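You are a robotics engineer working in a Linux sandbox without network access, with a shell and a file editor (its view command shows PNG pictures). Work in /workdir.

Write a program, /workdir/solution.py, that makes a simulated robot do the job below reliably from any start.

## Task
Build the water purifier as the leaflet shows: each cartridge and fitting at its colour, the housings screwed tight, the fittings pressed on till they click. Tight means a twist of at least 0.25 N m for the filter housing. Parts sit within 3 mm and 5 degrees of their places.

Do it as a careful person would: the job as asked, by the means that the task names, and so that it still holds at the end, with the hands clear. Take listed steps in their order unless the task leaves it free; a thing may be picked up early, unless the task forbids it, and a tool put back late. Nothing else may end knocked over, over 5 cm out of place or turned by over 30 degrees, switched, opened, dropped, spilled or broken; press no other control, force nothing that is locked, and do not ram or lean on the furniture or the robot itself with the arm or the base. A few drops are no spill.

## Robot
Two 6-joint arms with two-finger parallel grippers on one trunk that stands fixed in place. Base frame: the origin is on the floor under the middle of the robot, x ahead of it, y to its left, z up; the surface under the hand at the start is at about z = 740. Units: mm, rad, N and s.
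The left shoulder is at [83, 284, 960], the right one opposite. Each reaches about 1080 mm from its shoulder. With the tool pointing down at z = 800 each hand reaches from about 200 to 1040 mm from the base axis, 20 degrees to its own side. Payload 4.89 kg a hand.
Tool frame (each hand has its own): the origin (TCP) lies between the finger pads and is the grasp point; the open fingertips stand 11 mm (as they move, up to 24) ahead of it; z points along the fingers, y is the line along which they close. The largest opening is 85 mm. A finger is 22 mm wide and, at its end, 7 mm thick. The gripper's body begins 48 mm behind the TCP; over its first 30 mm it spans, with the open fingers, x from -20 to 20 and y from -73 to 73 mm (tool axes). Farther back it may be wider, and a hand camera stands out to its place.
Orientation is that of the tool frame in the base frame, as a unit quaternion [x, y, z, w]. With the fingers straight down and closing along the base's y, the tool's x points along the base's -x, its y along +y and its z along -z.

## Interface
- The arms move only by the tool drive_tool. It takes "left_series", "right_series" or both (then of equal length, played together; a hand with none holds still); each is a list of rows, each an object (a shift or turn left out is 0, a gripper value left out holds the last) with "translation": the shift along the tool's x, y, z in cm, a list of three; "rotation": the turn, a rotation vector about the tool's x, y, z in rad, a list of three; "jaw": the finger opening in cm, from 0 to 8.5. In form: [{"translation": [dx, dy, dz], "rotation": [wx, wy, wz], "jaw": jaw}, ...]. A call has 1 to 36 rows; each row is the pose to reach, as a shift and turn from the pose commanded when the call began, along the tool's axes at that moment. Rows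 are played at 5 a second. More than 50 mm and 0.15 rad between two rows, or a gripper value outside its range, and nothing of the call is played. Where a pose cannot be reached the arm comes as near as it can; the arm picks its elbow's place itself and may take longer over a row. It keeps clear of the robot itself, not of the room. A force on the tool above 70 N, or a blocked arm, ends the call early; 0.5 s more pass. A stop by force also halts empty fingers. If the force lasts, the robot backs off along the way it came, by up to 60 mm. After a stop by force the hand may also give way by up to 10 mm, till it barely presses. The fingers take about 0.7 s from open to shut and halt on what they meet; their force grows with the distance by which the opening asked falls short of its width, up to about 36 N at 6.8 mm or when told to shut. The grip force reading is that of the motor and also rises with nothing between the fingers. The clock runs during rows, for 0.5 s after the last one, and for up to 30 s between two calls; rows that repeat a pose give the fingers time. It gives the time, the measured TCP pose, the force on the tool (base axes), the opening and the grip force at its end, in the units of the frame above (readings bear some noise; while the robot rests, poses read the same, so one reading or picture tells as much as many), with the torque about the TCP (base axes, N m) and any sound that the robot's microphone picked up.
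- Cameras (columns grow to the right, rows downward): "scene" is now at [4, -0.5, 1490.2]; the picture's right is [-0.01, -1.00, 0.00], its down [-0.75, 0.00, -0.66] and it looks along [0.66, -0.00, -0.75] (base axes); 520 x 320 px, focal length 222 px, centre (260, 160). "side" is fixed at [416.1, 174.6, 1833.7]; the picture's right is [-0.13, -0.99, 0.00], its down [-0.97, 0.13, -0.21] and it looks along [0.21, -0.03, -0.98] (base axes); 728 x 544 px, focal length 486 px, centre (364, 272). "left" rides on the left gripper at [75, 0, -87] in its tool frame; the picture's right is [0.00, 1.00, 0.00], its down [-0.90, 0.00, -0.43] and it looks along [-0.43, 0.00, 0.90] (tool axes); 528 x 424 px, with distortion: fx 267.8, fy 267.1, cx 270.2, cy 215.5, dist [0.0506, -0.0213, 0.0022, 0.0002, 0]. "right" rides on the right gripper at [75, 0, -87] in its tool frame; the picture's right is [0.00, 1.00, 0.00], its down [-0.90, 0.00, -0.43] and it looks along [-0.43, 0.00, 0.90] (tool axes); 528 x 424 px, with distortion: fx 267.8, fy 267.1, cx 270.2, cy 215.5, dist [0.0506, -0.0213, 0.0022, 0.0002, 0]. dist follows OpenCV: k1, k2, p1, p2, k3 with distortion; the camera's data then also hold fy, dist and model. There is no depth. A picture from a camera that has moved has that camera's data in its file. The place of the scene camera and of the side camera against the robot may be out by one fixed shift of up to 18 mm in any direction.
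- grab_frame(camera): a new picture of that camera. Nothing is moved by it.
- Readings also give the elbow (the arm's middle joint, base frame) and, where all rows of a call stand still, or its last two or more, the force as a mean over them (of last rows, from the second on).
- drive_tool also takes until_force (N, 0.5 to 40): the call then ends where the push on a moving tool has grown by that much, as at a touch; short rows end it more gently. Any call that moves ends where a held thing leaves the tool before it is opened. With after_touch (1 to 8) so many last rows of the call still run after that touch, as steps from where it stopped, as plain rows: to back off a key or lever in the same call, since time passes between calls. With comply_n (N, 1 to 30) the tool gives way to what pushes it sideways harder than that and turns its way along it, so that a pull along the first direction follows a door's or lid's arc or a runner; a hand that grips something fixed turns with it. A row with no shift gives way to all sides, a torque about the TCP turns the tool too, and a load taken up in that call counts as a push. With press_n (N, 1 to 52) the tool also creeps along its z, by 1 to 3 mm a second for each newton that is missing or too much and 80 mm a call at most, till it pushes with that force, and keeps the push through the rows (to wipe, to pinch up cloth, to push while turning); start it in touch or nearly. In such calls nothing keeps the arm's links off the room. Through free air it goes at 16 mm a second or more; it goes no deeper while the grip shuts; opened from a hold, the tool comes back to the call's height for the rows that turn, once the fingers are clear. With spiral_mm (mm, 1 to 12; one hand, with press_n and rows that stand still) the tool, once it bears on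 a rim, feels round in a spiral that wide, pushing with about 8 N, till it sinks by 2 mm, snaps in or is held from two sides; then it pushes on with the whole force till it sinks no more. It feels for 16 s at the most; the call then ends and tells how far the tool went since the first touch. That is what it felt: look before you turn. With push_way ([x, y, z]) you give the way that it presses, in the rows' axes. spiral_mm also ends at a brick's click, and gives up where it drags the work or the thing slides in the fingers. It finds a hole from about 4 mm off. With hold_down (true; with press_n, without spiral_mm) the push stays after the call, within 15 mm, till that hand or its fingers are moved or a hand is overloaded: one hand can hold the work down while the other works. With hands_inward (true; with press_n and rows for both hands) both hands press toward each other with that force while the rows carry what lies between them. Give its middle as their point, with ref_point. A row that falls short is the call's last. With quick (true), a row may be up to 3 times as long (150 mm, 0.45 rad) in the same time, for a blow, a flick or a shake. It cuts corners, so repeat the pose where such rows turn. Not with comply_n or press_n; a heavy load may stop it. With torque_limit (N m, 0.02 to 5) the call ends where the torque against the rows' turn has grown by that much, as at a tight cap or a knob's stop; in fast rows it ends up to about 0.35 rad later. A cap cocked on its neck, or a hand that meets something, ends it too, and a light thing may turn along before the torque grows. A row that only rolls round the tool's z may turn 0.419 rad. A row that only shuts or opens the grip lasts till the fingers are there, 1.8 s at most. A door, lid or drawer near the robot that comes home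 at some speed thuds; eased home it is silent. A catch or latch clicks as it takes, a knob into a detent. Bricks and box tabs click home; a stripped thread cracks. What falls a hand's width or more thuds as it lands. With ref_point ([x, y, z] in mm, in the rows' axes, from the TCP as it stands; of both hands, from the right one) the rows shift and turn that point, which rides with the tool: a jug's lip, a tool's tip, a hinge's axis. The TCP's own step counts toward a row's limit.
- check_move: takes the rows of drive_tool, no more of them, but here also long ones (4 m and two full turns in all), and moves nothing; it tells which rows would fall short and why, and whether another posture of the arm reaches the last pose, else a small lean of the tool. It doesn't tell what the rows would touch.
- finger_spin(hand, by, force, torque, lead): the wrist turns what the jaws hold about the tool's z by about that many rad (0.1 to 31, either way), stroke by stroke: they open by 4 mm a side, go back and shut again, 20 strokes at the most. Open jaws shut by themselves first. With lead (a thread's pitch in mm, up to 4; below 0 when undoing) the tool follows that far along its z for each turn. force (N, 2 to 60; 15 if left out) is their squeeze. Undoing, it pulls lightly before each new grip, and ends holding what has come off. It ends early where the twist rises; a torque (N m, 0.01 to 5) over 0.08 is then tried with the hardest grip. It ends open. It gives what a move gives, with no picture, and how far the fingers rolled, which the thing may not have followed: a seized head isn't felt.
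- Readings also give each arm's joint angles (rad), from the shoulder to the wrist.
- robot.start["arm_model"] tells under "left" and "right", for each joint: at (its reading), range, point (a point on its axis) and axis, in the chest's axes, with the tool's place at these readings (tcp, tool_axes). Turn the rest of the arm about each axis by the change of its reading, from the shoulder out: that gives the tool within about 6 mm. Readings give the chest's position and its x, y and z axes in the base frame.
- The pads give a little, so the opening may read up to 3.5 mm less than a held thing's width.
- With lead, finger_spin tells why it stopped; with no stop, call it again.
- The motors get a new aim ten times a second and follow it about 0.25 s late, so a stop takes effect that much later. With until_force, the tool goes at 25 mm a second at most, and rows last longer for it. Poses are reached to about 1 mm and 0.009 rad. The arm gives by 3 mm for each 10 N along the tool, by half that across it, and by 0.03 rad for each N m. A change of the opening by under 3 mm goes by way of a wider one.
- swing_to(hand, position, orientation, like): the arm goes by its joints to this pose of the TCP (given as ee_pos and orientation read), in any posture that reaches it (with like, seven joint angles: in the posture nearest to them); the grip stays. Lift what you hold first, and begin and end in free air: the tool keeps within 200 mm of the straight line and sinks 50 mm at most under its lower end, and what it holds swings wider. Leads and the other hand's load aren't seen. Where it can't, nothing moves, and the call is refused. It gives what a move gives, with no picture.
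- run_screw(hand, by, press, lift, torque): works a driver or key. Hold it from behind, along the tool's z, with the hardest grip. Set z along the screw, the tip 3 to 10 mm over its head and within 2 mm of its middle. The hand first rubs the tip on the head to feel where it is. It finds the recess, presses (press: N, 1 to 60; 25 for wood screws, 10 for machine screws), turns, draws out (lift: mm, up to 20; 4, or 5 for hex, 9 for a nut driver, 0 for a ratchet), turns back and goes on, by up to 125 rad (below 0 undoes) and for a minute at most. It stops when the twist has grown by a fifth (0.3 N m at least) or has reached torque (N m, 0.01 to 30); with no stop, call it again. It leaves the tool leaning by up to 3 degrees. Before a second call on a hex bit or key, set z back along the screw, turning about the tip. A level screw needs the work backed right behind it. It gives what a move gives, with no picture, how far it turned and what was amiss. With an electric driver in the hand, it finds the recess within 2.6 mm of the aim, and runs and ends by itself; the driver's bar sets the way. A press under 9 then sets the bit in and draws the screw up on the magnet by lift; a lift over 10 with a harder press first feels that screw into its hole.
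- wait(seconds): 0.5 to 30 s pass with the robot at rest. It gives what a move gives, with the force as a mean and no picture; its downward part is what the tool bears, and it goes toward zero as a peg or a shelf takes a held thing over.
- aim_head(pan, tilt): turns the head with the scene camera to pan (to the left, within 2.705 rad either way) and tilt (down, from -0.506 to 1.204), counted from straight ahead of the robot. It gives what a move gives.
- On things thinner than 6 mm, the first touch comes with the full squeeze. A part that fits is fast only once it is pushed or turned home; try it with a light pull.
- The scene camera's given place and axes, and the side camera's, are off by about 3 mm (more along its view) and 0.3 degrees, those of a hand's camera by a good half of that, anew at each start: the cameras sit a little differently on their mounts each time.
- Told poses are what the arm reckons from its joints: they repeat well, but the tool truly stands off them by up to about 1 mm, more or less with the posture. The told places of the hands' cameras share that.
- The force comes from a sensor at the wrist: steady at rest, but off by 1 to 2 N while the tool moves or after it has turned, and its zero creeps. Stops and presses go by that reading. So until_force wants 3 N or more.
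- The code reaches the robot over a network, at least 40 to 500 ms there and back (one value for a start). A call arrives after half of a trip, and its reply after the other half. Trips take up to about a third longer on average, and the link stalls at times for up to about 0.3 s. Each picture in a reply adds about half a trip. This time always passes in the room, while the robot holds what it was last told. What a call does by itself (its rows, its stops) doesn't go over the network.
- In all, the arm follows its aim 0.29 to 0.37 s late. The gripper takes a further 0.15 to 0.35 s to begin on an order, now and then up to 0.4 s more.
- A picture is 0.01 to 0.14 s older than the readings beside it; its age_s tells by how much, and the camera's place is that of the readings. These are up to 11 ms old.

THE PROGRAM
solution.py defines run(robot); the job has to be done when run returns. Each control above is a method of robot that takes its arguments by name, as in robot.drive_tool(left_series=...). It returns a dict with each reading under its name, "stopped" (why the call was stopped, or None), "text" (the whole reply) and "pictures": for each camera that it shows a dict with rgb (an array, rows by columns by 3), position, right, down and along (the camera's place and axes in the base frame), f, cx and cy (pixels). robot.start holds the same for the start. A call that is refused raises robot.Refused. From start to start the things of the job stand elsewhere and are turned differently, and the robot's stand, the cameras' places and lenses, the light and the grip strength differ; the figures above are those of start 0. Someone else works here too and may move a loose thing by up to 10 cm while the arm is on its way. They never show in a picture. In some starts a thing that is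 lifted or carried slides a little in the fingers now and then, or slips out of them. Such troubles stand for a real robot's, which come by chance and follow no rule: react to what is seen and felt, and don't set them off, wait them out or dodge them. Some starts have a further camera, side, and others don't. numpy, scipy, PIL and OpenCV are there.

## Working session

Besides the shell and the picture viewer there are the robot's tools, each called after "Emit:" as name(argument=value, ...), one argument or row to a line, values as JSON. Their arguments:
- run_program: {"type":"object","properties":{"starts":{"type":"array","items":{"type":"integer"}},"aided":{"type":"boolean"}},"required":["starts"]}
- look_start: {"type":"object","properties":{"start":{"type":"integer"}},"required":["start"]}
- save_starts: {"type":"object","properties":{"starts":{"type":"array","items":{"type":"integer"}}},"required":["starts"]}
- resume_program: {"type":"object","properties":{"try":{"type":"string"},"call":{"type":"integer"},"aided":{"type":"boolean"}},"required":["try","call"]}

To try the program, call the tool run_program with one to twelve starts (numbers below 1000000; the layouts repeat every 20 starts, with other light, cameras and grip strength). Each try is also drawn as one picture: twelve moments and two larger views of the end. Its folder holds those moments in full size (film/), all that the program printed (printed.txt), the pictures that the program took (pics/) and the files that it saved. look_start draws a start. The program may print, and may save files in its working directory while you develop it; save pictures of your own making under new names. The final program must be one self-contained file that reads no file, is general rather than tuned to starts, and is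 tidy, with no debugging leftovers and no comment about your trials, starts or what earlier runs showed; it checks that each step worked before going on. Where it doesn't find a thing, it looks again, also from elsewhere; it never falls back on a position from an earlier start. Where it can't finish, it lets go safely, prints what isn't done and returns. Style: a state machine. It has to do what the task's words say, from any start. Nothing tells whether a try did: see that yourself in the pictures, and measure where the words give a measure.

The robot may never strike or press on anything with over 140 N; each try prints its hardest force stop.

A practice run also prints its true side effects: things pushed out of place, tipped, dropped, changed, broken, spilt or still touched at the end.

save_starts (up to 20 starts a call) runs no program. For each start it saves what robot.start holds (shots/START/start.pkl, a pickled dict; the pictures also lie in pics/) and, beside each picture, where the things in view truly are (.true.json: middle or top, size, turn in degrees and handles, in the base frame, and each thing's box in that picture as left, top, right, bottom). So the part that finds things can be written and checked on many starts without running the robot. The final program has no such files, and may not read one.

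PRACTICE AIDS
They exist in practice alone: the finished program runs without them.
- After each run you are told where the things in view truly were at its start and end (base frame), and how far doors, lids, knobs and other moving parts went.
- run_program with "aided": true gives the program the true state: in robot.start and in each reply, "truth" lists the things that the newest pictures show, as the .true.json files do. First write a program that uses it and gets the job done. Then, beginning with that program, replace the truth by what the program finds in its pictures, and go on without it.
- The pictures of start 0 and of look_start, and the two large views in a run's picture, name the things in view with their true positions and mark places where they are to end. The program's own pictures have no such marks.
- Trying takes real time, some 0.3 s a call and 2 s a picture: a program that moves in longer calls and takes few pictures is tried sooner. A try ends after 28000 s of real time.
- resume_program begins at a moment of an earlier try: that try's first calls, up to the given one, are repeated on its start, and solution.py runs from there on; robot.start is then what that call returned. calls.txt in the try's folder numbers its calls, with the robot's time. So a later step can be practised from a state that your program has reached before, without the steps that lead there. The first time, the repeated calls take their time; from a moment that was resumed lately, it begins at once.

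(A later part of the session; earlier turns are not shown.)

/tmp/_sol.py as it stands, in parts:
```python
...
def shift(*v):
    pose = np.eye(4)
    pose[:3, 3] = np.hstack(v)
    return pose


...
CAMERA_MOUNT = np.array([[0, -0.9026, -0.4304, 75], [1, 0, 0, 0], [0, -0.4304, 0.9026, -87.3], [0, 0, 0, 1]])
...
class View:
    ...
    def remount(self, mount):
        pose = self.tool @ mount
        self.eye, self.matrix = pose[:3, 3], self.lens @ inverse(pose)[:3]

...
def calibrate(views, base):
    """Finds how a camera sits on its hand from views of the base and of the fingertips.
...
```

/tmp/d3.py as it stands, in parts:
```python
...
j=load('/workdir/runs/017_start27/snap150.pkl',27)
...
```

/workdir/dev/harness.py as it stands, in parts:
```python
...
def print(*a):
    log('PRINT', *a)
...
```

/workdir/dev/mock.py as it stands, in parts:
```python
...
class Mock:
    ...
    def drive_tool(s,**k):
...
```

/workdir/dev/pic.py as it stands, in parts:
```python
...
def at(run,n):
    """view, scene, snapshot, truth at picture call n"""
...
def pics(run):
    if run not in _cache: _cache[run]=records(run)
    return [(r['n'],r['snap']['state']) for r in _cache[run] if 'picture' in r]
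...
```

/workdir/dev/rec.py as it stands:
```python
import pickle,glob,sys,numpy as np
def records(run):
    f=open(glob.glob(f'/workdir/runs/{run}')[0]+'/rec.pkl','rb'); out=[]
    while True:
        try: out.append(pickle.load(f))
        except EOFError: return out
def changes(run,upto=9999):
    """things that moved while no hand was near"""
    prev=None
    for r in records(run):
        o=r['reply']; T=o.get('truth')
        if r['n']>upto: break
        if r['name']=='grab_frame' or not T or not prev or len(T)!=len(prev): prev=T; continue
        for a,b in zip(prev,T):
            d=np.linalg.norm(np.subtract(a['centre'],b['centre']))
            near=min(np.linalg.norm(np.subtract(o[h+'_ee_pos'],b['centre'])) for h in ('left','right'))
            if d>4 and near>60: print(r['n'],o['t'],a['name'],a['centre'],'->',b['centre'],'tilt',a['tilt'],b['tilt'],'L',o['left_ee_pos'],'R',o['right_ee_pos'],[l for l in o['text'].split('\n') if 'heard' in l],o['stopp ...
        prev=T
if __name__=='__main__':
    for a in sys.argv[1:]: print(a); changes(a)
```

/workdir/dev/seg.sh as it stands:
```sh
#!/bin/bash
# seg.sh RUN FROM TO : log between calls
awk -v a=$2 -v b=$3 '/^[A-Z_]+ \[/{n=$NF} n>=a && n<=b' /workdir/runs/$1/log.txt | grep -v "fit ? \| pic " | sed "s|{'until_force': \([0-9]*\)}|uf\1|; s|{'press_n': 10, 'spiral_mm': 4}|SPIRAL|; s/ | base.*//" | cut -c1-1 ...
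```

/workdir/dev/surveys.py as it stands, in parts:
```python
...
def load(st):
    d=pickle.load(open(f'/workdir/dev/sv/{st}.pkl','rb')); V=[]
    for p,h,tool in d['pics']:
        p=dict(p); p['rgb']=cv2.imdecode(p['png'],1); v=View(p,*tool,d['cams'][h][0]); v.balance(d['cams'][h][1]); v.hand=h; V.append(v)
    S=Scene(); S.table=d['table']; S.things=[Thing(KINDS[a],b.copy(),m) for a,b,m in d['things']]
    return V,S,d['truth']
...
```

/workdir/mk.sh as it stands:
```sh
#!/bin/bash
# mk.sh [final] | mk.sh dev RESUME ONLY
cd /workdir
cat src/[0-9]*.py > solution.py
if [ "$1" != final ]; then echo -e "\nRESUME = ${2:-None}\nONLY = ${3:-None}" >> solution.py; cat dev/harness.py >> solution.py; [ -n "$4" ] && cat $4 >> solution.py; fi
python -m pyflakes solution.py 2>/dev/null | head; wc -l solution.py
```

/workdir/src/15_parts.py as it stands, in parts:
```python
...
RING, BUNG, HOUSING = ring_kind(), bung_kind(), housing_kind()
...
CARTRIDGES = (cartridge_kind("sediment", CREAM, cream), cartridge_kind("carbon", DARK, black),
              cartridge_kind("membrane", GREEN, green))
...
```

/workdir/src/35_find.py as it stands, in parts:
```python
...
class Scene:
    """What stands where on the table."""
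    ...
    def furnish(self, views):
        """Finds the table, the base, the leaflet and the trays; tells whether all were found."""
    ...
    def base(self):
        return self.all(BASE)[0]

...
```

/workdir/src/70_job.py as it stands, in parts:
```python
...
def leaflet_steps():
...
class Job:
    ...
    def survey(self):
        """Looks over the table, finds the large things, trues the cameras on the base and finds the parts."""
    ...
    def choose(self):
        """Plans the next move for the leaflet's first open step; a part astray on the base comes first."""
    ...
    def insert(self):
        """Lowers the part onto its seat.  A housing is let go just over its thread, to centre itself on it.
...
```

```bash
cd /workdir; sed -n 1,50p runs/032_start206/log.txt | cut -c1-170; cd dev; cat > /tmp/t.py <<'EOF'
import sys; sys.path.insert(0,'/workdir/dev')
from pic import *
run='032_start206'; P=[n for n,s in pics(run)]
for t in range(3):
    V=[at(run,n)[0] for n in P[8*t:8*t+8]]
    for v in V: v.remount(CAMERA_MOUNT)
    S=Scene(); print(S.furnish(V),[t.kind.name for t in S.things])
    for h in ('left','right'): print(h,calibrate([v for v in V if v.hand==h],S.base.pose)[1])
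EOF
OMP_NUM_THREADS=1 python /tmp/t.py
```

```text
SLIPS []
  1 t400 l 5  p[ 631.4  -95.5 1081.2] r1.31 F[ 2.9 -0.9  0.3] Tz0.0 w70.4 g0  
SURVEY [sealing ring] call 1
  2 t404 l 13  p[ 452.   380.9 1100.6] r-0.25 F[ 4.6 -4.   1.2] Tz-0.01 w70.4 g0  
  3 pic left
  4 pic right
  5 t407 l 8  p[ 740.5  380.  1099.6] r-0.14 F[ 4.7 -3.2  0.7] Tz-0.03 w70.4 g0  
  6 pic left
  7 pic right
  8 t409 l 8  p[ 719.8  139.5 1100.9] r0.21 F[ 5.2 -3.   1.1] Tz0.0 w70.4 g0  
  9 pic left
  10 pic right
  11 t412 l 8  p[ 449.2  110.7 1099.4] r0.40 F[ 5.3 -2.7  1.3] Tz0.0 w70.4 g0  
  12 pic left
  13 pic right
     base [ 715.8 -125.9  769.5] ERR[0.8 2.1 1.5] tilt 0/0 yaw -1.8/-2.0
     tray [708.7 160.2 747. ] 
     tray [ 733.4 -405.2  747. ] 
     pegs [ 694.4 -404.4  746.4] 
     rails and cups [651.5 163.5 746.4] 
    mount [0. 0. 0.] [0. 0. 0.]
    mount [0. 0. 0.] [0. 0. 0.]
  14 t416 l 5  p[ 449.6  110.4 1249.5] r0.40 F[ 5.  -3.5  1.1] Tz-0.01 w70.4 g0  
SURVEY [sealing ring] call 14
  15 t419 l 7  p[ 424.8  350.4 1114.2] r-0.18 F[ 5.3 -4.   1.3] Tz-0.02 w70.4 g0  
  16 pic left
  17 pic right
  18 t422 l 8  p[ 715.3  351.1 1115. ] r-0.10 F[ 4.  -3.5  1.4] Tz-0.02 w70.4 g0  
  19 pic left
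  20 pic right
  21 t424 l 8  p[ 694.6  110.  1116. ] r0.26 F[ 4.8 -3.1  1.1] Tz-0.01 w70.4 g0  
  22 pic left
  23 pic right
  24 t427 l 8  p[ 425.4   78.5 1114.2] r0.49 F[ 5.5 -3.1  0.7] Tz0.0 w70.4 g0  
  25 pic left
  26 pic right
     base [ 716.6 -125.5  769.5] ERR[1.6 2.5 1.5] tilt 0/0 yaw -1.6/-2.0
     leaflet [1057.5 -106.9  871. ] 
     tray [709.2 160.  747. ] 
     tray [ 734.1 -404.4  747. ] 
     pegs [ 695.1 -403.3  746.4] 
     rails and cups [652.  163.2 746.4] 
    mount [-1.2 -9.  -5.1] [ 5.8  7.  -3.4]
    mount [0. 0. 0.] [0. 0. 0.]
  27 t433 l 5  p[ 425.7   79.  1264.1] r0.48 F[ 4.9 -3.9  1.1] Tz-0.03 w70.4 g0  
SURVEY [sealing ring] call 27
  28 t435 l 8  p[ 399.6  319.6 1130.5] r-0.10 F[ 4.5 -4.   0.9] Tz0.0 w70.4 g0  
  29 pic left
  30 pic right
  31 t438 l 8  p[ 691.4  319.9 1128.7] r-0.06 F[ 5.2 -4.2  1.6] Tz-0.01 w70.4 g0  
False ['base', 'tray', 'tray', 'pegs', 'rails and cups']
left 0.39309116286991935
right 0.5318944976865473
True ['base', 'leaflet', 'tray', 'tray', 'pegs', 'rails and cups']
left 0.3870642142319432
right 0.5425790231703439
True ['base', 'leaflet', 'tray', 'tray', 'pegs', 'rails and cups']
left 0.5006416557901756
right 0.672040444438264
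```

```bash
cd /workdir; cat > /tmp/x.py <<'EOF'

def experiment(j, R):
    j.survey(); j.choose()
EOF
./mk.sh dev None None /tmp/x.py
```

```text
2292 solution.py
```

Emit:
run_program(
  starts=[206],
  aided=true,
)

```text
start 206: the program ran to its end; ended at 11 s after 12 calls; force stops 0; side effects: none; picture: runs/033_start206/film.png
truly, at the start (base frame, mm): purifier base middle [716.0, -128.0, 768.0], turned -2.0 degrees; sealing ring middle [618.0, 253.0, 754.0], turned -92.0 degrees; sediment cartridge middle [772.0, -643.0, 785.0], turned -120.0 degrees; top bung middle [670.0, 186.0, 754.0], turned 174.0 degrees; sealing ring middle [614.0, 164.0, 754.0], turned -92.0 degrees; carbon cartridge middle [807.0, -328.0, 789.0], turned -170.0 degrees; top bung middle [822.0, 97.0, 754.0], turned 105.0 degrees; sealing ring middle [610.0, 74.0, 754.0], turned -92.0 degrees; membrane cartridge middle [926.0, -399.0, 785.0], turned 31.0 degrees; top bung middle [736.0, 289.0, 754.0], turned 174.0 degrees; filter housing middle [745.0, 378.0, 797.0], turned -148.0 degrees; filter housing middle [749.0, 166.0, 801.0], turned 128.0 degrees; filter housing middle [1019.0, 173.0, 797.0], turned -95.0 degrees; inlet elbow middle [683.0, -611.0, 756.0], turned 155.0 degrees; pressure gauge middle [562.0, -493.0, 754.0], turned 41.0 degrees; tap knob middle [548.0, -437.0, 753.0], turned 30.0 degrees
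truly, at the end (base frame, mm): purifier base middle [716.0, -128.0, 768.0], turned -2.0 degrees; sealing ring middle [618.0, 253.0, 754.0], turned -92.0 degrees; sediment cartridge middle [772.0, -643.0, 785.0], turned -120.0 degrees; top bung middle [670.0, 186.0, 754.0], turned 174.0 degrees; sealing ring middle [614.0, 164.0, 754.0], turned -92.0 degrees; carbon cartridge middle [807.0, -328.0, 789.0], turned -170.0 degrees; top bung middle [822.0, 97.0, 754.0], turned 105.0 degrees; sealing ring middle [610.0, 74.0, 754.0], turned -92.0 degrees; membrane cartridge middle [926.0, -399.0, 785.0], turned 31.0 degrees; top bung middle [736.0, 289.0, 754.0], turned 174.0 degrees; filter housing middle [745.0, 378.0, 797.0], turned -148.0 degrees; filter housing middle [749.0, 166.0, 801.0], turned 128.0 degrees; filter housing middle [1019.0, 173.0, 797.0], turned -95.0 degrees; inlet elbow middle [683.0, -611.0, 756.0], turned 155.0 degrees; pressure gauge middle [562.0, -493.0, 754.0], turned 41.0 degrees; tap knob middle [548.0, -437.0, 753.0], turned 30.0 degrees
END t=10.8 left=['sealing ring', 'sealing ring', 'sealing ring', 'sediment cartridge', 'carbon cartridge', 'membrane cartridge', 'top bung', 'top bung', 'top bung', 'filter housing', 'filter housing', 'filter housing', 'tap knob', 'pressure gauge', 'spout', 'inlet elbow']
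```

```bash
cd /workdir/dev; cat > /tmp/t.py <<'EOF'
import sys; sys.path.insert(0,'/workdir/dev')
from lib import *
for name,n,k in (('A',201,10),('B',242,11)):
    sn=pickle.load(open('/workdir/runs/033_start206/snap12.pkl','rb'))
    B=[p for a,p,m in sn['things'] if a=='base'][0]
    th=[t for t in sn['things'] if t[0] not in [x.name for x in (RING,BUNG,HOUSING,*CARTRIDGES)]]
    th+=[('filter housing',shift(1019,173,740),False)]+[('filter housing',shift(760,120,744),False)]*(k==10)
    steps=[]
    for i,s in enumerate(leaflet_steps()):
        if i<k:
            s.turned=19*(i>=9); th.append((s.kind.name,B@s.seat,True)); steps.append((s.place,len(th)-1,s.turned,i>=9,True))
        else: steps.append((s.place,None,0.0,i>11,i>11))
    sn.update(things=th,steps=steps,n=n,hand='left'); pickle.dump(sn,open(f'/workdir/dev/s206{name}.pkl','wb'))
EOF
python /tmp/t.py; cd ..; ./mk.sh dev "'/workdir/dev/s206B.pkl'" None
```

```text
2289 solution.py
```

Emit:
resume_program(
  try="028_start206",
  call=242,
  aided=true,
)

```text
start 206: the program ran to its end; ended at 797 s after 142 calls; force stops 0; side effects: none; picture: runs/034_start206/film.png
truly, at the start (base frame, mm): purifier base middle [716.0, -128.0, 768.0], turned -2.0 degrees; sealing ring middle [618.0, 253.0, 754.0], turned -92.0 degrees; sediment cartridge middle [772.0, -643.0, 785.0], turned -120.0 degrees; top bung middle [670.0, 186.0, 754.0], turned 174.0 degrees; sealing ring middle [614.0, 164.0, 754.0], turned -92.0 degrees; carbon cartridge middle [807.0, -328.0, 789.0], turned -170.0 degrees; top bung middle [822.0, 97.0, 754.0], turned 105.0 degrees; sealing ring middle [610.0, 74.0, 754.0], turned -92.0 degrees; membrane cartridge middle [926.0, -399.0, 785.0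], turned 31.0 degrees; top bung middle [736.0, 289.0, 754.0], turned 174.0 degrees; filter housing middle [745.0, 378.0, 797.0], turned -148.0 degrees; filter housing middle [749.0, 166.0, 801.0], turned 128.0 degrees; filter housing middle [1019.0, 173.0, 797.0], turned -95.0 degrees; inlet elbow middle [683.0, -611.0, 756.0], turned 155.0 degrees; pressure gauge middle [562.0, -493.0, 754.0], turned 41.0 degrees; tap knob middle [548.0, -437.0, 753.0], turned 30.0 degrees
truly, at the end (base frame, mm): purifier base middle [715.0, -128.0, 768.0], turned -2.0 degrees; sealing ring middle [716.0, -97.0, 773.0], turned -124.0 degrees; sediment cartridge middle [632.0, -95.0, 829.0], turned -77.0 degrees; top bung middle [632.0, -95.0, 874.0], turned 157.0 degrees; sealing ring middle [632.0, -95.0, 773.0], turned -109.0 degrees; carbon cartridge middle [716.0, -98.0, 829.0], turned -157.0 degrees; top bung middle [741.0, 74.0, 754.0], turned 174.0 degrees; sealing ring middle [800.0, -100.0, 773.0], turned -110.0 degrees; membrane cartridge middle [799.0, -100.0, 829.0], turned 62.0 degrees; top bung middle [716.0, -97.0, 874.0], turned 143.0 degrees; filter housing middle [632.0, -95.0, 832.0], turned 158.0 degrees; filter housing middle [716.0, -98.0, 832.0], turned 102.0 degrees; filter housing middle [800.0, -100.0, 841.0], turned -111.0 degrees; inlet elbow middle [683.0, -611.0, 756.0], turned 155.0 degrees; pressure gauge middle [562.0, -493.0, 754.0], turned 41.0 degrees; tap knob middle [548.0, -437.0, 753.0], turned 30.0 degrees
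END t=796.5 left=['filter housing']
```

```bash
cd /workdir; dev/seg.sh 034_start206 0 300 | grep -v "^      fit"
```

```text
CHOOSE [filter housing] call 244
    plan left filter housing at [1019.   173.   797.6] cost 4.5 w58 lean 20/20 mount [ 802.5 -100.9  783.3] cpu 0.2
AIM [filter housing] call 244
  245 t498 l 11  p[1009.8  222.2  941.9] r-0.20 F[ 5.  -3.4  1. ] Tz0.08 w70.8 g0  
  247 t499 l 3  p[995.9 178.2 901.2] r-0.15 F[ 5.4 -4.2  0.7] Tz0.09 w70.8 g0  
    => ERR[-2.2  0.2  0.6] tilt 0/0
GRASP [filter housing] call 248
  249 t506 l 25 uf6 p[1015.   174.1  846.1] r-0.15 F[-0.4  0.  -0.1] Tz0.03 w70.8 g0  
  250 t508 l 1 jaw0  p[1014.9  174.2  846. ] r-0.15 F[ 0.  -0.1 -0.2] Tz0.03 w57.2 g22  
    => ERR[-2.2  0.6 -0.6] tilt 0/0
LIFT [filter housing] call 250
  251 t509 l 4  p[1015.3  174.1  881. ] r-0.15 F[-1.3  0.3 -1.5] Tz0.0 w57.2 g21  
    => ERR[-1.8  0.5  0.4] tilt 0/0
CARRY [filter housing] call 251
  252 t512 l 12  p[ 800.9 -100.5 1022.8] r-0.10 F[ 0.7 -0.2 -0.3] Tz-0.01 w57.2 g22  
    => ERR[-1.6  0.6  1.2] tilt 0/0
ALIGN [filter housing] call 253
  254 t514 l 2  p[ 796.4  -98.  1002.1] r-0.09 F[ 0.5 -1.  -0.3] Tz0.05 w57.2 g22  
    => ERR[-1.3  0.7 -0.7] tilt 1/0
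INSERT [filter housing] call 255
  256 t522 l 32 uf6 p[795.9 -98.8 893.6] r-0.10 F[ 0.1  0.3 -2.5] Tz-0.03 w57.2 g22  
  257 t524 l 1 jaw70  p[795.8 -98.8 893.6] r-0.10 F[-0.7  0.6 -0.9] Tz-0.02 w70.4 g0  
  258 t526 l 5  p[778.6 -87.4 948. ] r-0.10 F[-0.4  0.1 -1. ] Tz0.0 w70.4 g0  
    => ERR[-1.  -0.7  2.8] tilt 1/0
VERIFY [filter housing] call 258
    => ERR[-1.6  0.3 -0.1] tilt 0/0
REGRIP [filter housing] call 259
  260 t530 l 16  p[ 380.5  328.6 1253.1] r-0.13 F[-0.5  0.5 -0.4] Tz0.0 w70.4 g0  
  261 t532 r 1 jaw70  p[ 381.7 -501.9 1249.2] r-0.67 F[-0.2  0.2 -0.4] Tz-0.04 w70.8 g0  
  262 t538 r 26  p[ 757.2 -141.3  971.7] r-2.67 F[-1.2 -2.2  0.2] Tz-0.06 w70.8 g0  
  263 t540 r 4  p[798.4 -98.6 940.1] r-2.90 F[-0.5 -2.1 -0.1] Tz-0.05 w70.8 g0  
PRINT the bung under the housing is not at its seat
    => ERR[-0.8 -0.  -0.1] tilt 0/0
TAKE_OFF [filter housing] call 264
    => ERR[-0.8 -0.  -0.1] tilt 0/0
AIM [filter housing] call 264
  265 t543 r 4  p[ 786.8 -143.4  980. ] r-2.65 F[-1.2 -1.7 -0.4] Tz-0.07 w70.8 g0  
  267 t545 r 3  p[799.9 -99.9 940.3] r-2.61 F[-1.4 -2.6  0.2] Tz-0.05 w70.8 g0  
    => ERR[ 0.5  0.2 -0.1] tilt 0/0
GRASP [filter housing] call 268
  269 t550 r 22 uf6 p[ 801.1 -100.2  890.1] r-2.62 F[0.  0.9 0.3] Tz0.01 w70.8 g0  
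  270 t552 r 1 jaw0  p[ 801.1 -100.4  890.2] r-2.62 F[ 0.4  0.4 -0.1] Tz-0.02 w57.6 g21  
    => ERR[ 1.  -0.6  0.2] tilt 0/0
LIFT [filter housing] call 270
  271 t554 r 32 uf8 p[ 801.1 -100.4  890.2] r-2.62 F[-0.8 -0.4  0.2] Tz-0.01 w57.6 g21 STOP touch 
  272 t555 r 1 jaw70  p[ 801.  -100.4  890.2] r-2.61 F[ 0.3  0.4 -0.2] Tz0.01 w70.4 g0  
  273 t557 r 5  p[800.5 -99.6 940.8] r-2.61 F[-0.2  0.3 -0.4] Tz-0.02 w70.4 g0  
PRINT lift: the filter housing is caught
RECOVER [filter housing] call 273
  274 t559 r wait {'seconds': 1} p[800.5 -99.6 940.8] r-2.61 F[ 0.   0.3 -0.1] Tz-0.02 w70.4 g0  
    => ERR[ 1.  -0.6  0.2] tilt 0/0
FIND [filter housing] call 274
  275 t564 r 22  p[ 833.3  -38.1 1019.8] r0.30 F[ 0.8  2.9 -0.8] Tz0.02 w70.4 g0  
  277 t566 r 4  p[ 800.1 -170.5 1020.3] r0.15 F[ 0.7  3.4 -0.9] Tz0.03 w70.4 g0  
    => ERR[ 1.  -0.6  0.2] tilt 0/0
CHOOSE [filter housing] call 278
INSPECT [filter housing] call 278
  279 t573 r 4  p[ 761.4  -57.4 1019.8] r0.31 F[ 0.6  2.6 -0.4] Tz0.03 w70.4 g0  
  281 t575 r 5  p[ 715.4 -198.5 1019.5] r0.13 F[ 1.   3.1 -0.4] Tz0.04 w70.4 g0  
CHOOSE [filter housing] call 282
REGRIP [filter housing] call 282
  283 t582 r 21  p[ 794.1 -108.9  947.3] r-2.64 F[ 0.1 -0.5 -0.4] Tz0.0 w70.4 g0  
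  284 t583 r 3  p[ 802.1 -100.4  939.3] r-2.90 F[-0.3 -0.2 -0.5] Tz0.01 w70.4 g0  
PRINT the bung under the housing is not at its seat
    => ERR[-0.2 -0.4 -0.1] tilt 0/0
TAKE_OFF [filter housing] call 285
    => ERR[-0.2 -0.4 -0.1] tilt 0/0
AIM [filter housing] call 285
  286 t587 r 9  p[ 759.4 -121.4  980.4] r-1.84 F[ 0.   0.4 -0.6] Tz-0.01 w70.4 g0  
  288 t589 r 3  p[ 800.8 -100.1  939.5] r-1.82 F[-0.1  0.1 -0.1] Tz-0.01 w70.4 g0  
    => ERR[ 0.6 -0.  -0.1] tilt 0/0
GRASP [filter housing] call 289
  290 t594 r 22 uf6 p[ 801.2 -100.7  890.5] r-1.82 F[ 0.4 -0.4  0.2] Tz0.02 w70.4 g0  
  291 t596 r 1 jaw0  p[ 800.8 -100.7  890.7] r-1.82 F[ 0.3 -3.   0.3] Tz0.01 w58.0 g21  
    => ERR[ 0.8 -0.9  0.7] tilt 0/0
LIFT [filter housing] call 291
  292 t598 r 32 uf8 p[ 800.8 -100.6  890.5] r-1.82 F[ 0.  -0.6  0. ] Tz0.01 w58.0 g21 STOP touch 
  293 t599 r 1 jaw70  p[ 800.8 -100.7  890.5] r-1.82 F[ 0.   0.9 -0.1] Tz0.01 w70.4 g0  
  294 t601 r 5  p[ 800.8 -100.2  941.3] r-1.82 F[-0.3  0.1 -0.3] Tz-0.01 w70.4 g0  
PRINT lift: the filter housing is caught
RECOVER [filter housing] call 294
  295 t603 r wait {'seconds': 1} p[ 800.8 -100.3  941.3] r-1.82 F[-0.3  0.2 -0.4] Tz-0.01 w70.4 g0  
    => ERR[ 0.7 -0.8  0.5] tilt 0/0
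FIND [filter housing] call 295
  296 t607 r 16  p[ 831.7  -37.4 1020. ] r0.31 F[ 0.9  2.8 -0.5] Tz0.03 w70.4 g0  
  298 t608 r 4  p[ 800.9 -170.5 1019.7] r0.15 F[ 1.3  3.  -0.1] Tz0.03 w70.4 g0  
    => ERR[ 0.7 -0.8  0.5] tilt 0/0
CHOOSE [filter housing] call 299
INSPECT [filter housing] call 299
  300 t615 r 4  p[ 760.8  -58.5 1019.2] r0.31 F[1.  2.4 0.2] Tz0.03 w70.4 g0  
  302 t617 r 5  p[ 714.9 -197.8 1020.1] r0.13 F[ 0.6  3.5 -0.4] Tz0.02 w70.4 g0  
```

```bash
cd /workdir; grep -n "55[0-4]\.[0-9] s" runs/034_start206/calls.txt; cat > solution.py <<'EOF'
import numpy as np
def run(robot):
    def tell(w,o):
        print(w,o.get('right_ee_pos'), o.get('right_ft_force'), o['right_wrist_torque'][2], o.get('heard'), bool(o['stopped']), [(t['centre'], t['yaw']) for t in o['truth'] if t['name'] in ('filter housing',)][2:])
        return o
    for i in range(12):
        tell('turn',robot.drive_tool(right_series=[{'rotation':[0,0,-0.2],'translation':[0,0,-0.01]}]))
        o=tell('pull',robot.drive_tool(right_series=[{'translation':[0,0,-0.2*k]} for k in range(1,6)],until_force=5))
        if not o['stopped']: break
EOF
```

```text
269:269 550.4 s drive_tool
270:270 552.3 s drive_tool
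271:271 553.9 s drive_tool
```

Emit:
resume_program(
  try="034_start206",
  call=270,
  aided=true,
)

```text
start 206: the program ran to its end; ended at 558 s after 4 calls; force stops 0; side effects: wf housing2 is still touched; picture: runs/035_start206/film.png
truly, at the start (base frame, mm): purifier base middle [716.0, -128.0, 768.0], turned -2.0 degrees; sealing ring middle [618.0, 253.0, 754.0], turned -92.0 degrees; sediment cartridge middle [772.0, -643.0, 785.0], turned -120.0 degrees; top bung middle [670.0, 186.0, 754.0], turned 174.0 degrees; sealing ring middle [614.0, 164.0, 754.0], turned -92.0 degrees; carbon cartridge middle [807.0, -328.0, 789.0], turned -170.0 degrees; top bung middle [822.0, 97.0, 754.0], turned 105.0 degrees; sealing ring middle [610.0, 74.0, 754.0], turned -92.0 degrees; membrane cartridge middle [926.0, -399.0, 785.0], turned 31.0 degrees; top bung middle [736.0, 289.0, 754.0], turned 174.0 degrees; filter housing middle [745.0, 378.0, 797.0], turned -148.0 degrees; filter housing middle [749.0, 166.0, 801.0], turned 128.0 degrees; filter housing middle [1019.0, 173.0, 797.0], turned -95.0 degrees; inlet elbow middle [683.0, -611.0, 756.0], turned 155.0 degrees; pressure gauge middle [562.0, -493.0, 754.0], turned 41.0 degrees; tap knob middle [548.0, -437.0, 753.0], turned 30.0 degrees
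truly, at the end (base frame, mm): purifier base middle [715.0, -128.0, 768.0], turned -2.0 degrees; sealing ring middle [716.0, -97.0, 773.0], turned -124.0 degrees; sediment cartridge middle [632.0, -95.0, 829.0], turned -77.0 degrees; top bung middle [632.0, -95.0, 874.0], turned 157.0 degrees; sealing ring middle [632.0, -95.0, 773.0], turned -109.0 degrees; carbon cartridge middle [716.0, -98.0, 829.0], turned -157.0 degrees; top bung middle [741.0, 74.0, 754.0], turned 174.0 degrees; sealing ring middle [800.0, -100.0, 773.0], turned -110.0 degrees; membrane cartridge middle [799.0, -100.0, 829.0], turned 62.0 degrees; top bung middle [716.0, -97.0, 874.0], turned 143.0 degrees; filter housing middle [632.0, -95.0, 832.0], turned 158.0 degrees; filter housing middle [716.0, -98.0, 832.0], turned 102.0 degrees; filter housing middle [800.0, -100.0, 852.0], turned -95.0 degrees; inlet elbow middle [683.0, -611.0, 756.0], turned 155.0 degrees; pressure gauge middle [562.0, -493.0, 754.0], turned 41.0 degrees; tap knob middle [548.0, -437.0, 753.0], turned 30.0 degrees
turn [800.5, -99.9, 890.1] [-0.6, 1.4, 0.7] -0.62 None False [([800.0, -100.0, 841.0], -108.0)]
pull [800.5, -99.9, 890.4] [-0.8, 0.0, -0.2] 0.01 None True [([800.0, -100.0, 841.0], -108.0)]
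turn [800.6, -100.0, 890.1] [-0.8, -0.3, -0.3] 0.01 None False [([800.0, -100.0, 841.0], -95.0)]
pull [800.6, -100.2, 900.9] [0.4, 0.2, -1.6] -0.03 None False [([800.0, -100.0, 852.0], -95.0)]
```

```bash
cd /workdir; ls; wc -l src/*.py; cat mk.sh; cat src/70_job.py
```

```text
dev
mk.sh
pics
runs
shots
solution.py
src
start0
    80 src/00_head.py
   167 src/10_shapes.py
    51 src/12_colours.py
   246 src/15_parts.py
    42 src/20_grip.py
    85 src/22_arm.py
   208 src/30_view.py
   378 src/35_find.py
   131 src/40_hand.py
   296 src/50_plan.py
   491 src/70_job.py
  2175 total
#!/bin/bash
# mk.sh [final] | mk.sh dev RESUME ONLY
cd /workdir
cat src/[0-9]*.py > solution.py
if [ "$1" != final ]; then echo -e "\nRESUME = ${2:-None}\nONLY = ${3:-None}" >> solution.py; cat dev/harness.py >> solution.py; [ -n "$4" ] && cat $4 >> solution.py; fi
python -m pyflakes solution.py 2>/dev/null | head; wc -l solution.py


# ------------------------------------------------------------------ the job

SURVEY_LEVEL = 1100.0
STATIONS = (((450, 380), (720, -160)), ((740, 380), (450, -150)), ((720, 140), (450, -450)), ((450, 110), (740, -450)))
THREAD_RISE, THREAD_LEAD = 8.3, 2.9
EASY_TURN = 17.4
TIGHT_TWIST = 0.35
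TRIES = 16


@dataclass(eq=False)
class Step:
    """A sort of part, its place in the base's frame, and how far it slides down over or into what bears it.
    It notes the thing that sits there, how far that was turned, and whether it has clicked or is tight."""
    kind: Kind
    place: np.ndarray
    entry: float
    thing: Thing = None
    turned: float = 0.0
    fast: bool = False
    done: bool = False

    @property
    def hover(self):
        return self.entry + 12

    @property
    def seat(self):
        """Where the part is to sit now: a housing rides on its thread till it is screwed down."""
        rise = max(0.0, THREAD_RISE - THREAD_LEAD * self.turned / (2 * np.pi))
        return shift(self.place + rise * (self.kind is HOUSING) * Z)


def leaflet_steps():
    steps = [Step(RING, np.array([x, BOSS_Y, DECK]), 14) for x in BOSS_X]
    steps += [Step(kind, np.array([x, BOSS_Y, BOSS_TOP]), 15) for kind, x in zip(CARTRIDGES, BOSS_X)]
    steps += [Step(BUNG, np.array([x, BOSS_Y, BOSS_TOP + 80]), 10) for x in BOSS_X]
    steps += [Step(HOUSING, np.array([x, BOSS_Y, DECK + 3]), 101) for x in BOSS_X]
    pegs = dict(zip(FITTINGS, PEG_X))
    return steps + [Step(kind, np.array([pegs[kind], PEG_Y, DECK]), 14) for kind in (KNOB, GAUGE, SPOUT, ELBOW)]


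State = enum.Enum("State", "SURVEY CHOOSE FIND SEARCH AIM GRASP LIFT CARRY ALIGN SET_DOWN INSERT PRESS VERIFY "
                           "REGRIP CENTRE SCREW TIGHTEN TAKE_OFF INSPECT RECOVER FINISH")


class Job:
    """The state machine.  Each state is the method of its name and gives the next state."""

    def __init__(self, robot):
        self.robot = robot
        self.hands = [Hand(robot, name) for name in HOMES]
        self.scene = Scene()
        self.planner = Planner(self.scene, self.hands)
        self.steps = leaflet_steps()
        self.hand = self.hands[0]
        self.plan = self.held = self.goal = self.origin = self.overview = None
        self.tries, self.doubtful, self.tours = 0, False, itertools.count()

    def run(self):
        state = State.SURVEY
        while state:
            try:
                state = getattr(self, state.name.lower())()
            except (Trouble, self.robot.Refused) as trouble:
                print(f"{state.name.lower()}: {trouble}")
                state = None if state is State.FINISH else State.RECOVER

    # ---- means

    @property
    def step(self):
        return next((step for step in self.steps if not step.done), None)

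    @property
    def seat(self):
        return self.scene.base.pose @ self.step.seat

    @property
    def target(self):
        """The tool's pose with the held part at its goal."""
        return (self.scene.base.pose @ self.goal if self.plan.mounts else self.plan.goal) @ inverse(self.held)

    def stacked(self, step, kind):
        """The step of the given kind that has its place over or under that of this step."""
        return min((other for other in self.steps if other.kind is kind),
                   key=lambda other: abs(other.place[0] - step.place[0]))

    def out_of_tries(self):
        self.tries += 1
        return self.tries > TRIES

    def holding(self):
        hold, opening = self.plan.hold, self.hand.opening
        return opening > 3 and (hold.makeshift or abs(opening - hold.width) < 5)

    def check_hold(self):
        if not self.holding():
            raise Trouble(f"the {self.plan.thing.kind.name} has slipped")

    def go(self, goal):
        balls, load = hand_balls(self.hand.opening), None
        if self.held is not None:
            load = self.plan.thing
            balls = np.vstack([balls, np.insert(apply(self.held, load.kind.body.points[::3]), 3, 0, axis=1)])
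        corners = self.planner.route(self.hand, goal, balls, load)
        if corners is None:
            raise Trouble("no clear way")
        self.hand.travel(corners)

    def work_with(self, chosen):
        """Parks every hand but the chosen one."""
        for self.hand in sorted(self.hands, key=lambda hand: hand is not self.hand):
            if self.hand is not chosen and not self.hand.parked:
                self.go(self.hand.home)
        self.hand = chosen or self.hand

    def look(self):
        if self.held is not None:
            self.plan.thing.pose = self.hand.tool @ self.held
        return self.hand.look()

    def look_down_on(self, point):
        """Views of a place on the table from two sides."""
        if self.held is None:
            self.work_with(min(self.hands, key=lambda hand: np.linalg.norm(hand.arm.root - point) + 150 * hand.parked))
        views = []
        for offset in ((45, 70), (0, -70)):
            x, y = np.clip(point[:2] + offset, (380, -800), (1000, 380))
            self.go(self.hand.arm.within_reach(placed(FINGERS_DOWN, (x, y, 1020))))
            views.append(self.look())
        return views

    def check_base(self, views):
        """Measures the base, and looks for it where it has been moved; tells whether it was at its place."""
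        if self.scene.confirm_base(views):
            return True
        if not self.scene.seek_base(self.look_down_on(self.scene.base.middle)):
            raise Trouble("the base is not in sight")
        return False

    def tour(self):
        """Views of the whole table, by hand; each tour takes them from other places than the last."""
        views, offset = {hand: [] for hand in self.hands}, next(self.tours) % 4 * np.array([-25.0, -30, 15])
        for places in STATIONS:
            travel_together(self.hands, [placed(FINGERS_DOWN, (*place, SURVEY_LEVEL) + offset) for place in places])
            for hand in self.hands:
                views[hand].append(hand.look())
        return views

    def lower(self, past=5.0):
        """Lowers the part till it bears, at most so far past its goal; feels for the way in where it stops short."""
        hand, target = self.hand, self.target
        touched = hand.feel(shift(0, 0, self.shortfall()) @ target, shift(0, 0, -past) @ target, 6)
        onto_peg = self.plan.thing.kind is SPOUT and self.plan.goal[2, 2] > 0.95
        guided = self.holding() and (self.plan.mounts or onto_peg)
        if guided and touched and self.shortfall() > 3.5 and not hand.heard_click():
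            hand.spiral()

    def shortfall(self):
        return self.hand.tool[2, 3] - self.target[2, 3]

    def let_go(self):
        """Opens the fingers and draws them back from the part."""
        self.plan.thing.pose, self.held = self.hand.tool @ self.held, None
        self.hand.grip(max(self.plan.hold.opening, self.hand.opening + 8))
        self.hand.travel([self.plan.hold.backed(self.hand.tool)], step=15)

    def put_back(self):
        """Makes the place from which the held part was taken its goal, and gives the state that follows."""
        self.plan = replace(self.plan, goal=self.origin, mounts=False)
        return State.CARRY

    def adopt(self, thing):
        """Notes that the thing sits at the seat of the open step, and gives the state that follows."""
        step = self.step
        step.thing, thing.mounted, step.done = thing, True, step.fast or step.kind is not HOUSING
        if step.kind in CARTRIDGES:
            self.stacked(step, BUNG).place[:2] = (inverse(self.scene.base.pose) @ thing.pose)[:2, 3]
        if not step.done:
            return State.REGRIP
        print(f"done: {step.kind.name}")
        self.plan, self.tries = None, 0
        self.planner.shunned.clear()
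        self.doubtful |= bool(self.step and self.step.kind is HOUSING)
        return State.CHOOSE

    # ---- states

    def survey(self):
        """Looks over the table, finds the large things, trues the cameras on the base and finds the parts."""
        if self.out_of_tries():
            return State.FINISH
        by_hand = self.tour()
        views, scene = sum(by_hand.values(), []), self.scene
        for hand, own in by_hand.items():
            hand.white = table_white(own, scene.level)
            for view in own:
                view.balance(hand.white)
        if not scene.furnish(views):
            return State.SURVEY
        for hand, own in by_hand.items():
            hand.mount, quality = calibrate(own, scene.base.pose)
            if quality < 0.65 or not scene.furnish(views):
                return State.SURVEY
        scene.stock(views)
        self.tries = 0
        return State.CHOOSE

    def choose(self):
        """Plans the next move for the leaflet's first open step; a part astray on the base comes first."""
        if not self.step or self.out_of_tries():
            return State.FINISH
        if self.doubtful:
            return State.INSPECT
        if self.step.thing:
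            return State.REGRIP
        things = self.scene.loose(self.step.kind)
        things = [thing for thing in things if self.scene.on_deck(thing.middle)] or things
        for thing in things:
            if (self.step.fast or thing.kind not in FITTINGS) and sits_at(thing.kind, thing.pose, self.seat):
                return self.adopt(thing)
        self.plan = self.planner.mounting(things, self.seat) if things else None
        return State.AIM if self.plan else State.SEARCH

    def find(self):
        """Looks for the part round the place where it was last, and on the base."""
        scene, thing = self.scene, self.plan.thing
        views = self.look_down_on(thing.middle)
        scene.confirm_base(views)
        scene.things.remove(thing)
        self.plan = None
        maybe_seated = thing.kind is self.step.kind and np.linalg.norm((thing.pose - self.seat)[:2, 3]) < 30
        found = scene.seek(thing.kind, views, thing.middle, 320, self.seat if maybe_seated else None)
        return State.CHOOSE if found and self.tries < TRIES / 2 else State.SEARCH

    def search(self):
        """Looks for all loose parts over the whole table, and for one that is still missing on and round the base."""
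        scene, kind = self.scene, self.step.kind
        self.tries += 2
        self.work_with(None)
        scene.things = scene.besides(*scene.loose(kind))
        scene.stock(sum(self.tour().values(), []))
        if len(scene.all(kind)) < KIT[kind]:
            views = self.look_down_on(scene.base.middle)
            if self.check_base(views):
                scene.seek(kind, views, scene.base.middle, 320, self.seat)
        return State.CHOOSE

    def aim(self):
        """Looks at the part from above and from just before it."""
        plan, thing = self.plan, self.plan.thing
        self.work_with(plan.hand)
        planned = thing.pose
        self.hand.grip(plan.hold.opening)
        self.go(self.planner.viewpoint(plan))
        views = [self.look()]
        self.scene.review(views[0], thing)
        if self.scene.confirm(thing, views):
            if apart(thing.pose, planned) > 8 or turned_apart(thing.pose, planned) > deg(20):
                return State.CHOOSE
            self.go(plan.hold.backed(plan.grasp))
            if self.scene.confirm(thing, views + [self.look()]):
                return State.GRASP if self.planner.still_clear(plan) else State.CHOOSE
        self.planner.shunned.append((plan.hand, plan.grasp))
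        return State.FIND

    def grasp(self):
        """Takes the part, by a makeshift hold as deep as it goes.  One on its seat only wants setting straight."""
        plan, hand, grasp = self.plan, self.hand, self.plan.grasp
        deepest = grasp @ shift(0, 0, 3 * plan.hold.makeshift)
        if hand.feel(plan.hold.backed(grasp), deepest, 6) and (inverse(hand.tool) @ grasp)[2, 3] > 2.5:
            raise Trouble("the fingers met something")
        hand.grip(0)
        self.held, self.origin = inverse(plan.hold.pose), plan.thing.pose
        self.goal = inverse(self.scene.base.pose) @ plan.goal
        if not self.holding():
            self.let_go()
            raise Trouble(f"the fingers did not get the {plan.thing.kind.name}")
        on_seat = plan.mounts and sits_at(plan.thing.kind, self.origin, self.seat, slack=2)
        return State.INSERT if on_seat else State.LIFT

    def lift(self):
        """Raises the part straight up; off the base warily, since it may be caught there or stir other parts."""
        hand, thing = self.hand, self.plan.thing
        raised = shift(0, 0, self.planner.lift(thing, self.origin)) @ hand.tool
        if not self.scene.on_deck(thing.middle):
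            hand.travel([raised], step=12)
            return State.CARRY
        self.doubtful = True
        if hand.feel(hand.tool, raised, 8) and self.holding():
            self.let_go()
            raise Trouble(f"the {thing.kind.name} is caught")
        return State.CARRY

    def carry(self):
        """Brings the part over its goal, higher than all that is mounted, and checks the base."""
        top = max(thing.top for thing in self.scene.built)
        rise = max(top - self.seat[2, 3], self.step.hover) + 20 if self.plan.mounts else 50
        self.go(self.hand.arm.within_reach(shift(0, 0, rise) @ self.target))
        self.overview = self.look()
        return State.ALIGN if not self.plan.mounts or self.check_base([self.overview]) else State.RECOVER

    def align(self):
        """Hovers close over the goal; measures the base and how the part sits in the fingers."""
        thing = self.plan.thing
        self.go(shift(0, 0, self.step.hover if self.plan.mounts else 25) @ self.target)
        view = self.look()
        if self.plan.mounts:
            self.check_hold()
            self.scene.confirm_base([view])
        x, y, z = view.tool[:3, :3].T
        views, body = [self.overview.taken_from(view.tool), view], thing.kind.seen_at(thing.pose).body
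        turns = [y] if thing.kind.round else [y, thing.pose[:3, 2]]
        pose, quality = refit(body, thing.pose, views, freedom([x]), freedom([x, z], turns))
        if quality > PRESENT:
            self.held = inverse(view.tool) @ (with_heading(thing.kind, pose, views) if self.plan.mounts else pose)
        if self.plan.mounts and turned_apart(self.target, view.tool) > deg(20):
            return self.put_back()
        return State.INSERT if self.plan.mounts else State.SET_DOWN

    def set_down(self):
        """Leaves the part at a spot from which it is taken anew."""
        self.lower()
        self.let_go()
        self.plan.thing.pose[2, 3] = self.plan.goal[2, 3]
        return State.CHOOSE if self.scene.confirm(self.plan.thing, [self.look()]) else State.FIND

    def insert(self):
        """Lowers the part onto its seat.  A housing is let go just over its thread, to centre itself on it.
        A part that has slid up in the fingers sinks the last bit by itself."""
        kind = self.step.kind
        self.lower(-3 if kind is HOUSING else 5)
        self.check_hold()
        if kind in FITTINGS:
            return State.PRESS
        if self.shortfall() > (5 if kind is HOUSING else self.step.entry - 2.5):
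            raise Trouble(f"the {kind.name} did not go home")
        self.let_go()
        return State.VERIFY

    def press(self):
        """Presses a fitting till it clicks; where no click is heard, a light pull tells whether it is fast."""
        hand = self.hand
        if not hand.heard_click() and self.shortfall() < 8:
            hand.feel(hand.tool, shift(0, 0, -self.shortfall() - 9) @ hand.tool, 14)
        if not hand.heard_click() and not hand.feel(hand.tool, shift(0, 0, 8) @ hand.tool, 4):
            raise Trouble(f"the {self.step.kind.name} did not click")
        self.step.fast = True
        self.let_go()
        return State.VERIFY

    def verify(self):
        """Looks whether the part that was let go sits at its seat."""
        thing, view = self.plan.thing, self.look()
        self.scene.confirm_base([view])
        if self.scene.confirm_seat(thing, self.seat, [view]) or self.step.fast:
            return self.adopt(thing)
        self.doubtful = True
        return State.FIND

    def regrip(self):
        """Checks the bung under the housing, and puts round the housing the fingers that can turn it best."""
        self.plan = self.planner.screwing(self.step.thing, self.seat)
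        if not self.plan:
            raise Trouble("no hand can turn the housing")
        hand, hold = self.plan.hand, self.plan.hold
        self.goal = inverse(self.scene.base.pose) @ self.plan.goal
        self.work_with(hand)
        hand.grip(hold.opening)
        self.go(hand.arm.within_reach(hold.backed(self.plan.goal @ hold.pose)))
        view = self.look()
        if not self.check_base([view]):
            return State.CHOOSE
        if not self.step.turned and not shows_through(self.stacked(self.step, BUNG).thing, view):
            print("the bung under the housing is not at its seat")
            return State.TAKE_OFF
        grasp = self.scene.base.pose @ self.goal @ hold.pose
        if hand.feel(hold.backed(grasp, 0.7), grasp, 6):
            raise Trouble("the fingers met something")
        offset = np.linalg.norm((self.step.thing.pose - self.seat)[:2, 3])
        return State.CENTRE if offset > 1.5 or self.tries > 1 else State.SCREW

    def centre(self):
        """Nudges the housing onto the middle of its thread, from two ways at right angles."""
        hand, hold = self.hand, self.plan.hold
        low = self.planner.spin(hand, hand.tool, hold, self.step.thing)[0]
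        for angle in (0, min(np.pi / 2, hand.roll - low)):
            hand.twist(hold, angle)
            hand.grip(0)
            hand.grip(hold.opening)
        return State.SCREW

    def screw(self):
        """Turns the housing by one stroke of the wrist, slowly near the end of the thread."""
        hand, step, hold = self.hand, self.step, self.plan.hold
        low, high = self.planner.spin(hand, hand.tool, hold, step.thing)
        hand.twist(hold, hand.roll - high)
        hand.grip(0)
        resisted = False
        while hand.roll > low + 0.1 and not resisted:
            before, easy = hand.roll, EASY_TURN - step.turned
            angle, speed, limit = (easy, FAST_ROLL, 0.55) if easy > 0.5 else (0.8, 0.08, 0.3)
            resisted = hand.twist(hold, min(angle, before - low), speed, THREAD_LEAD, torque_limit=limit)
            step.turned += before - hand.roll
        hand.grip(hold.opening)
        if resisted:
            return State.TIGHTEN
        if step.turned < 2 * EASY_TURN:
            return State.SCREW
        print("the housing does not draw tight")
        hand.travel([hold.backed(hand.tool)], step=15)
        return State.TAKE_OFF

    def tighten(self):
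        """Turns the housing on by small steps, and measures the twist that it bears against that of open fingers."""
        hand, hold = self.hand, self.plan.hold
        hand.twist(hold, min(0, hand.roll - self.planner.spin(hand, hand.tool, hold, self.step.thing)[0] - 0.3))
        hand.grip(0)
        slack = hand.torque
        for _ in range(10):
            hand.twist(hold, 0.025)
            if hand.torque - slack > TIGHT_TWIST + 0.15:
                break
        borne = hand.torque
        hand.grip(hold.opening)
        if borne - hand.torque < TIGHT_TWIST:
            return State.FINISH if self.out_of_tries() else State.SCREW
        self.step.fast = True
        hand.travel([hold.backed(hand.tool)], step=15)
        return State.VERIFY

    def take_off(self):
        """Plans to put the housing aside, so that what is under it can be inspected."""
        step = self.step
        self.plan = self.planner.removal(step.thing)
        step.thing.mounted, step.thing, step.turned = False, None, 0.0
        return State.AIM if self.plan else State.CHOOSE

    def inspect(self):
        """Checks that the parts that merely lie on the base are still there: after a trouble, and before a housing."""
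        scene, views = self.scene, self.look_down_on(self.scene.base.middle)
        self.doubtful = not self.check_base(views)
        for step in self.steps if not self.doubtful else ():
            bare = step.done and not step.fast and not self.stacked(step, HOUSING).thing
            plain = [view for view in views if bare and scene.in_sight(step.thing, view) > 0.35]
            if plain and not scene.confirm_seat(step.thing, scene.base.pose @ step.seat, plain):
                print(f"a {step.kind.name} has left its seat")
                scene.things.remove(step.thing)
                step.thing, step.done = None, False
        return State.CHOOSE

    def recover(self):
        """Backs off after a trouble.  A part that is still held is tried again, or else put back."""
        hand, plan = self.hand, self.plan
        if self.out_of_tries():
            return State.FINISH
        hand.pause()
        self.doubtful |= bool(self.scene.things and self.scene.on_deck(hand.tool[:3, 3]))
        if self.held is not None and hand.opening > 3:
            if apart(hand.tool, self.target) < self.step.hover:
                hand.feel(hand.tool, shift(0, 0, self.step.hover - self.shortfall()) @ hand.tool, 15)
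            if self.tries % 3 == 0 or not self.holding():
                self.planner.shunned.append((hand, self.target))
                return self.put_back()
            return State.CARRY
        if self.held is not None:
            plan.thing.pose, self.held = self.scene.settled(plan.thing.kind, hand.tool @ self.held), None
        elif plan:
            self.planner.shunned.append((plan.hand, plan.grasp))
            hand.grip(plan.hold.opening)
        if plan and apart(hand.tool, plan.grasp) < plan.hold.back:
            hand.travel([plan.hold.backed(hand.tool)], step=10)
        return State.FIND if plan and not self.step.thing else State.CHOOSE

    def finish(self):
        """Tells what is not done, sets down what is still held, and takes the hands away."""
        for step in self.steps:
            if not step.done:
                print(f"not done: {step.kind.name}")
        if self.held is not None:
            self.put_back()
            self.go(shift(0, 0, 25) @ self.target)
            self.set_down()
        self.work_with(None)


def run(robot):
    Job(robot).run()
```

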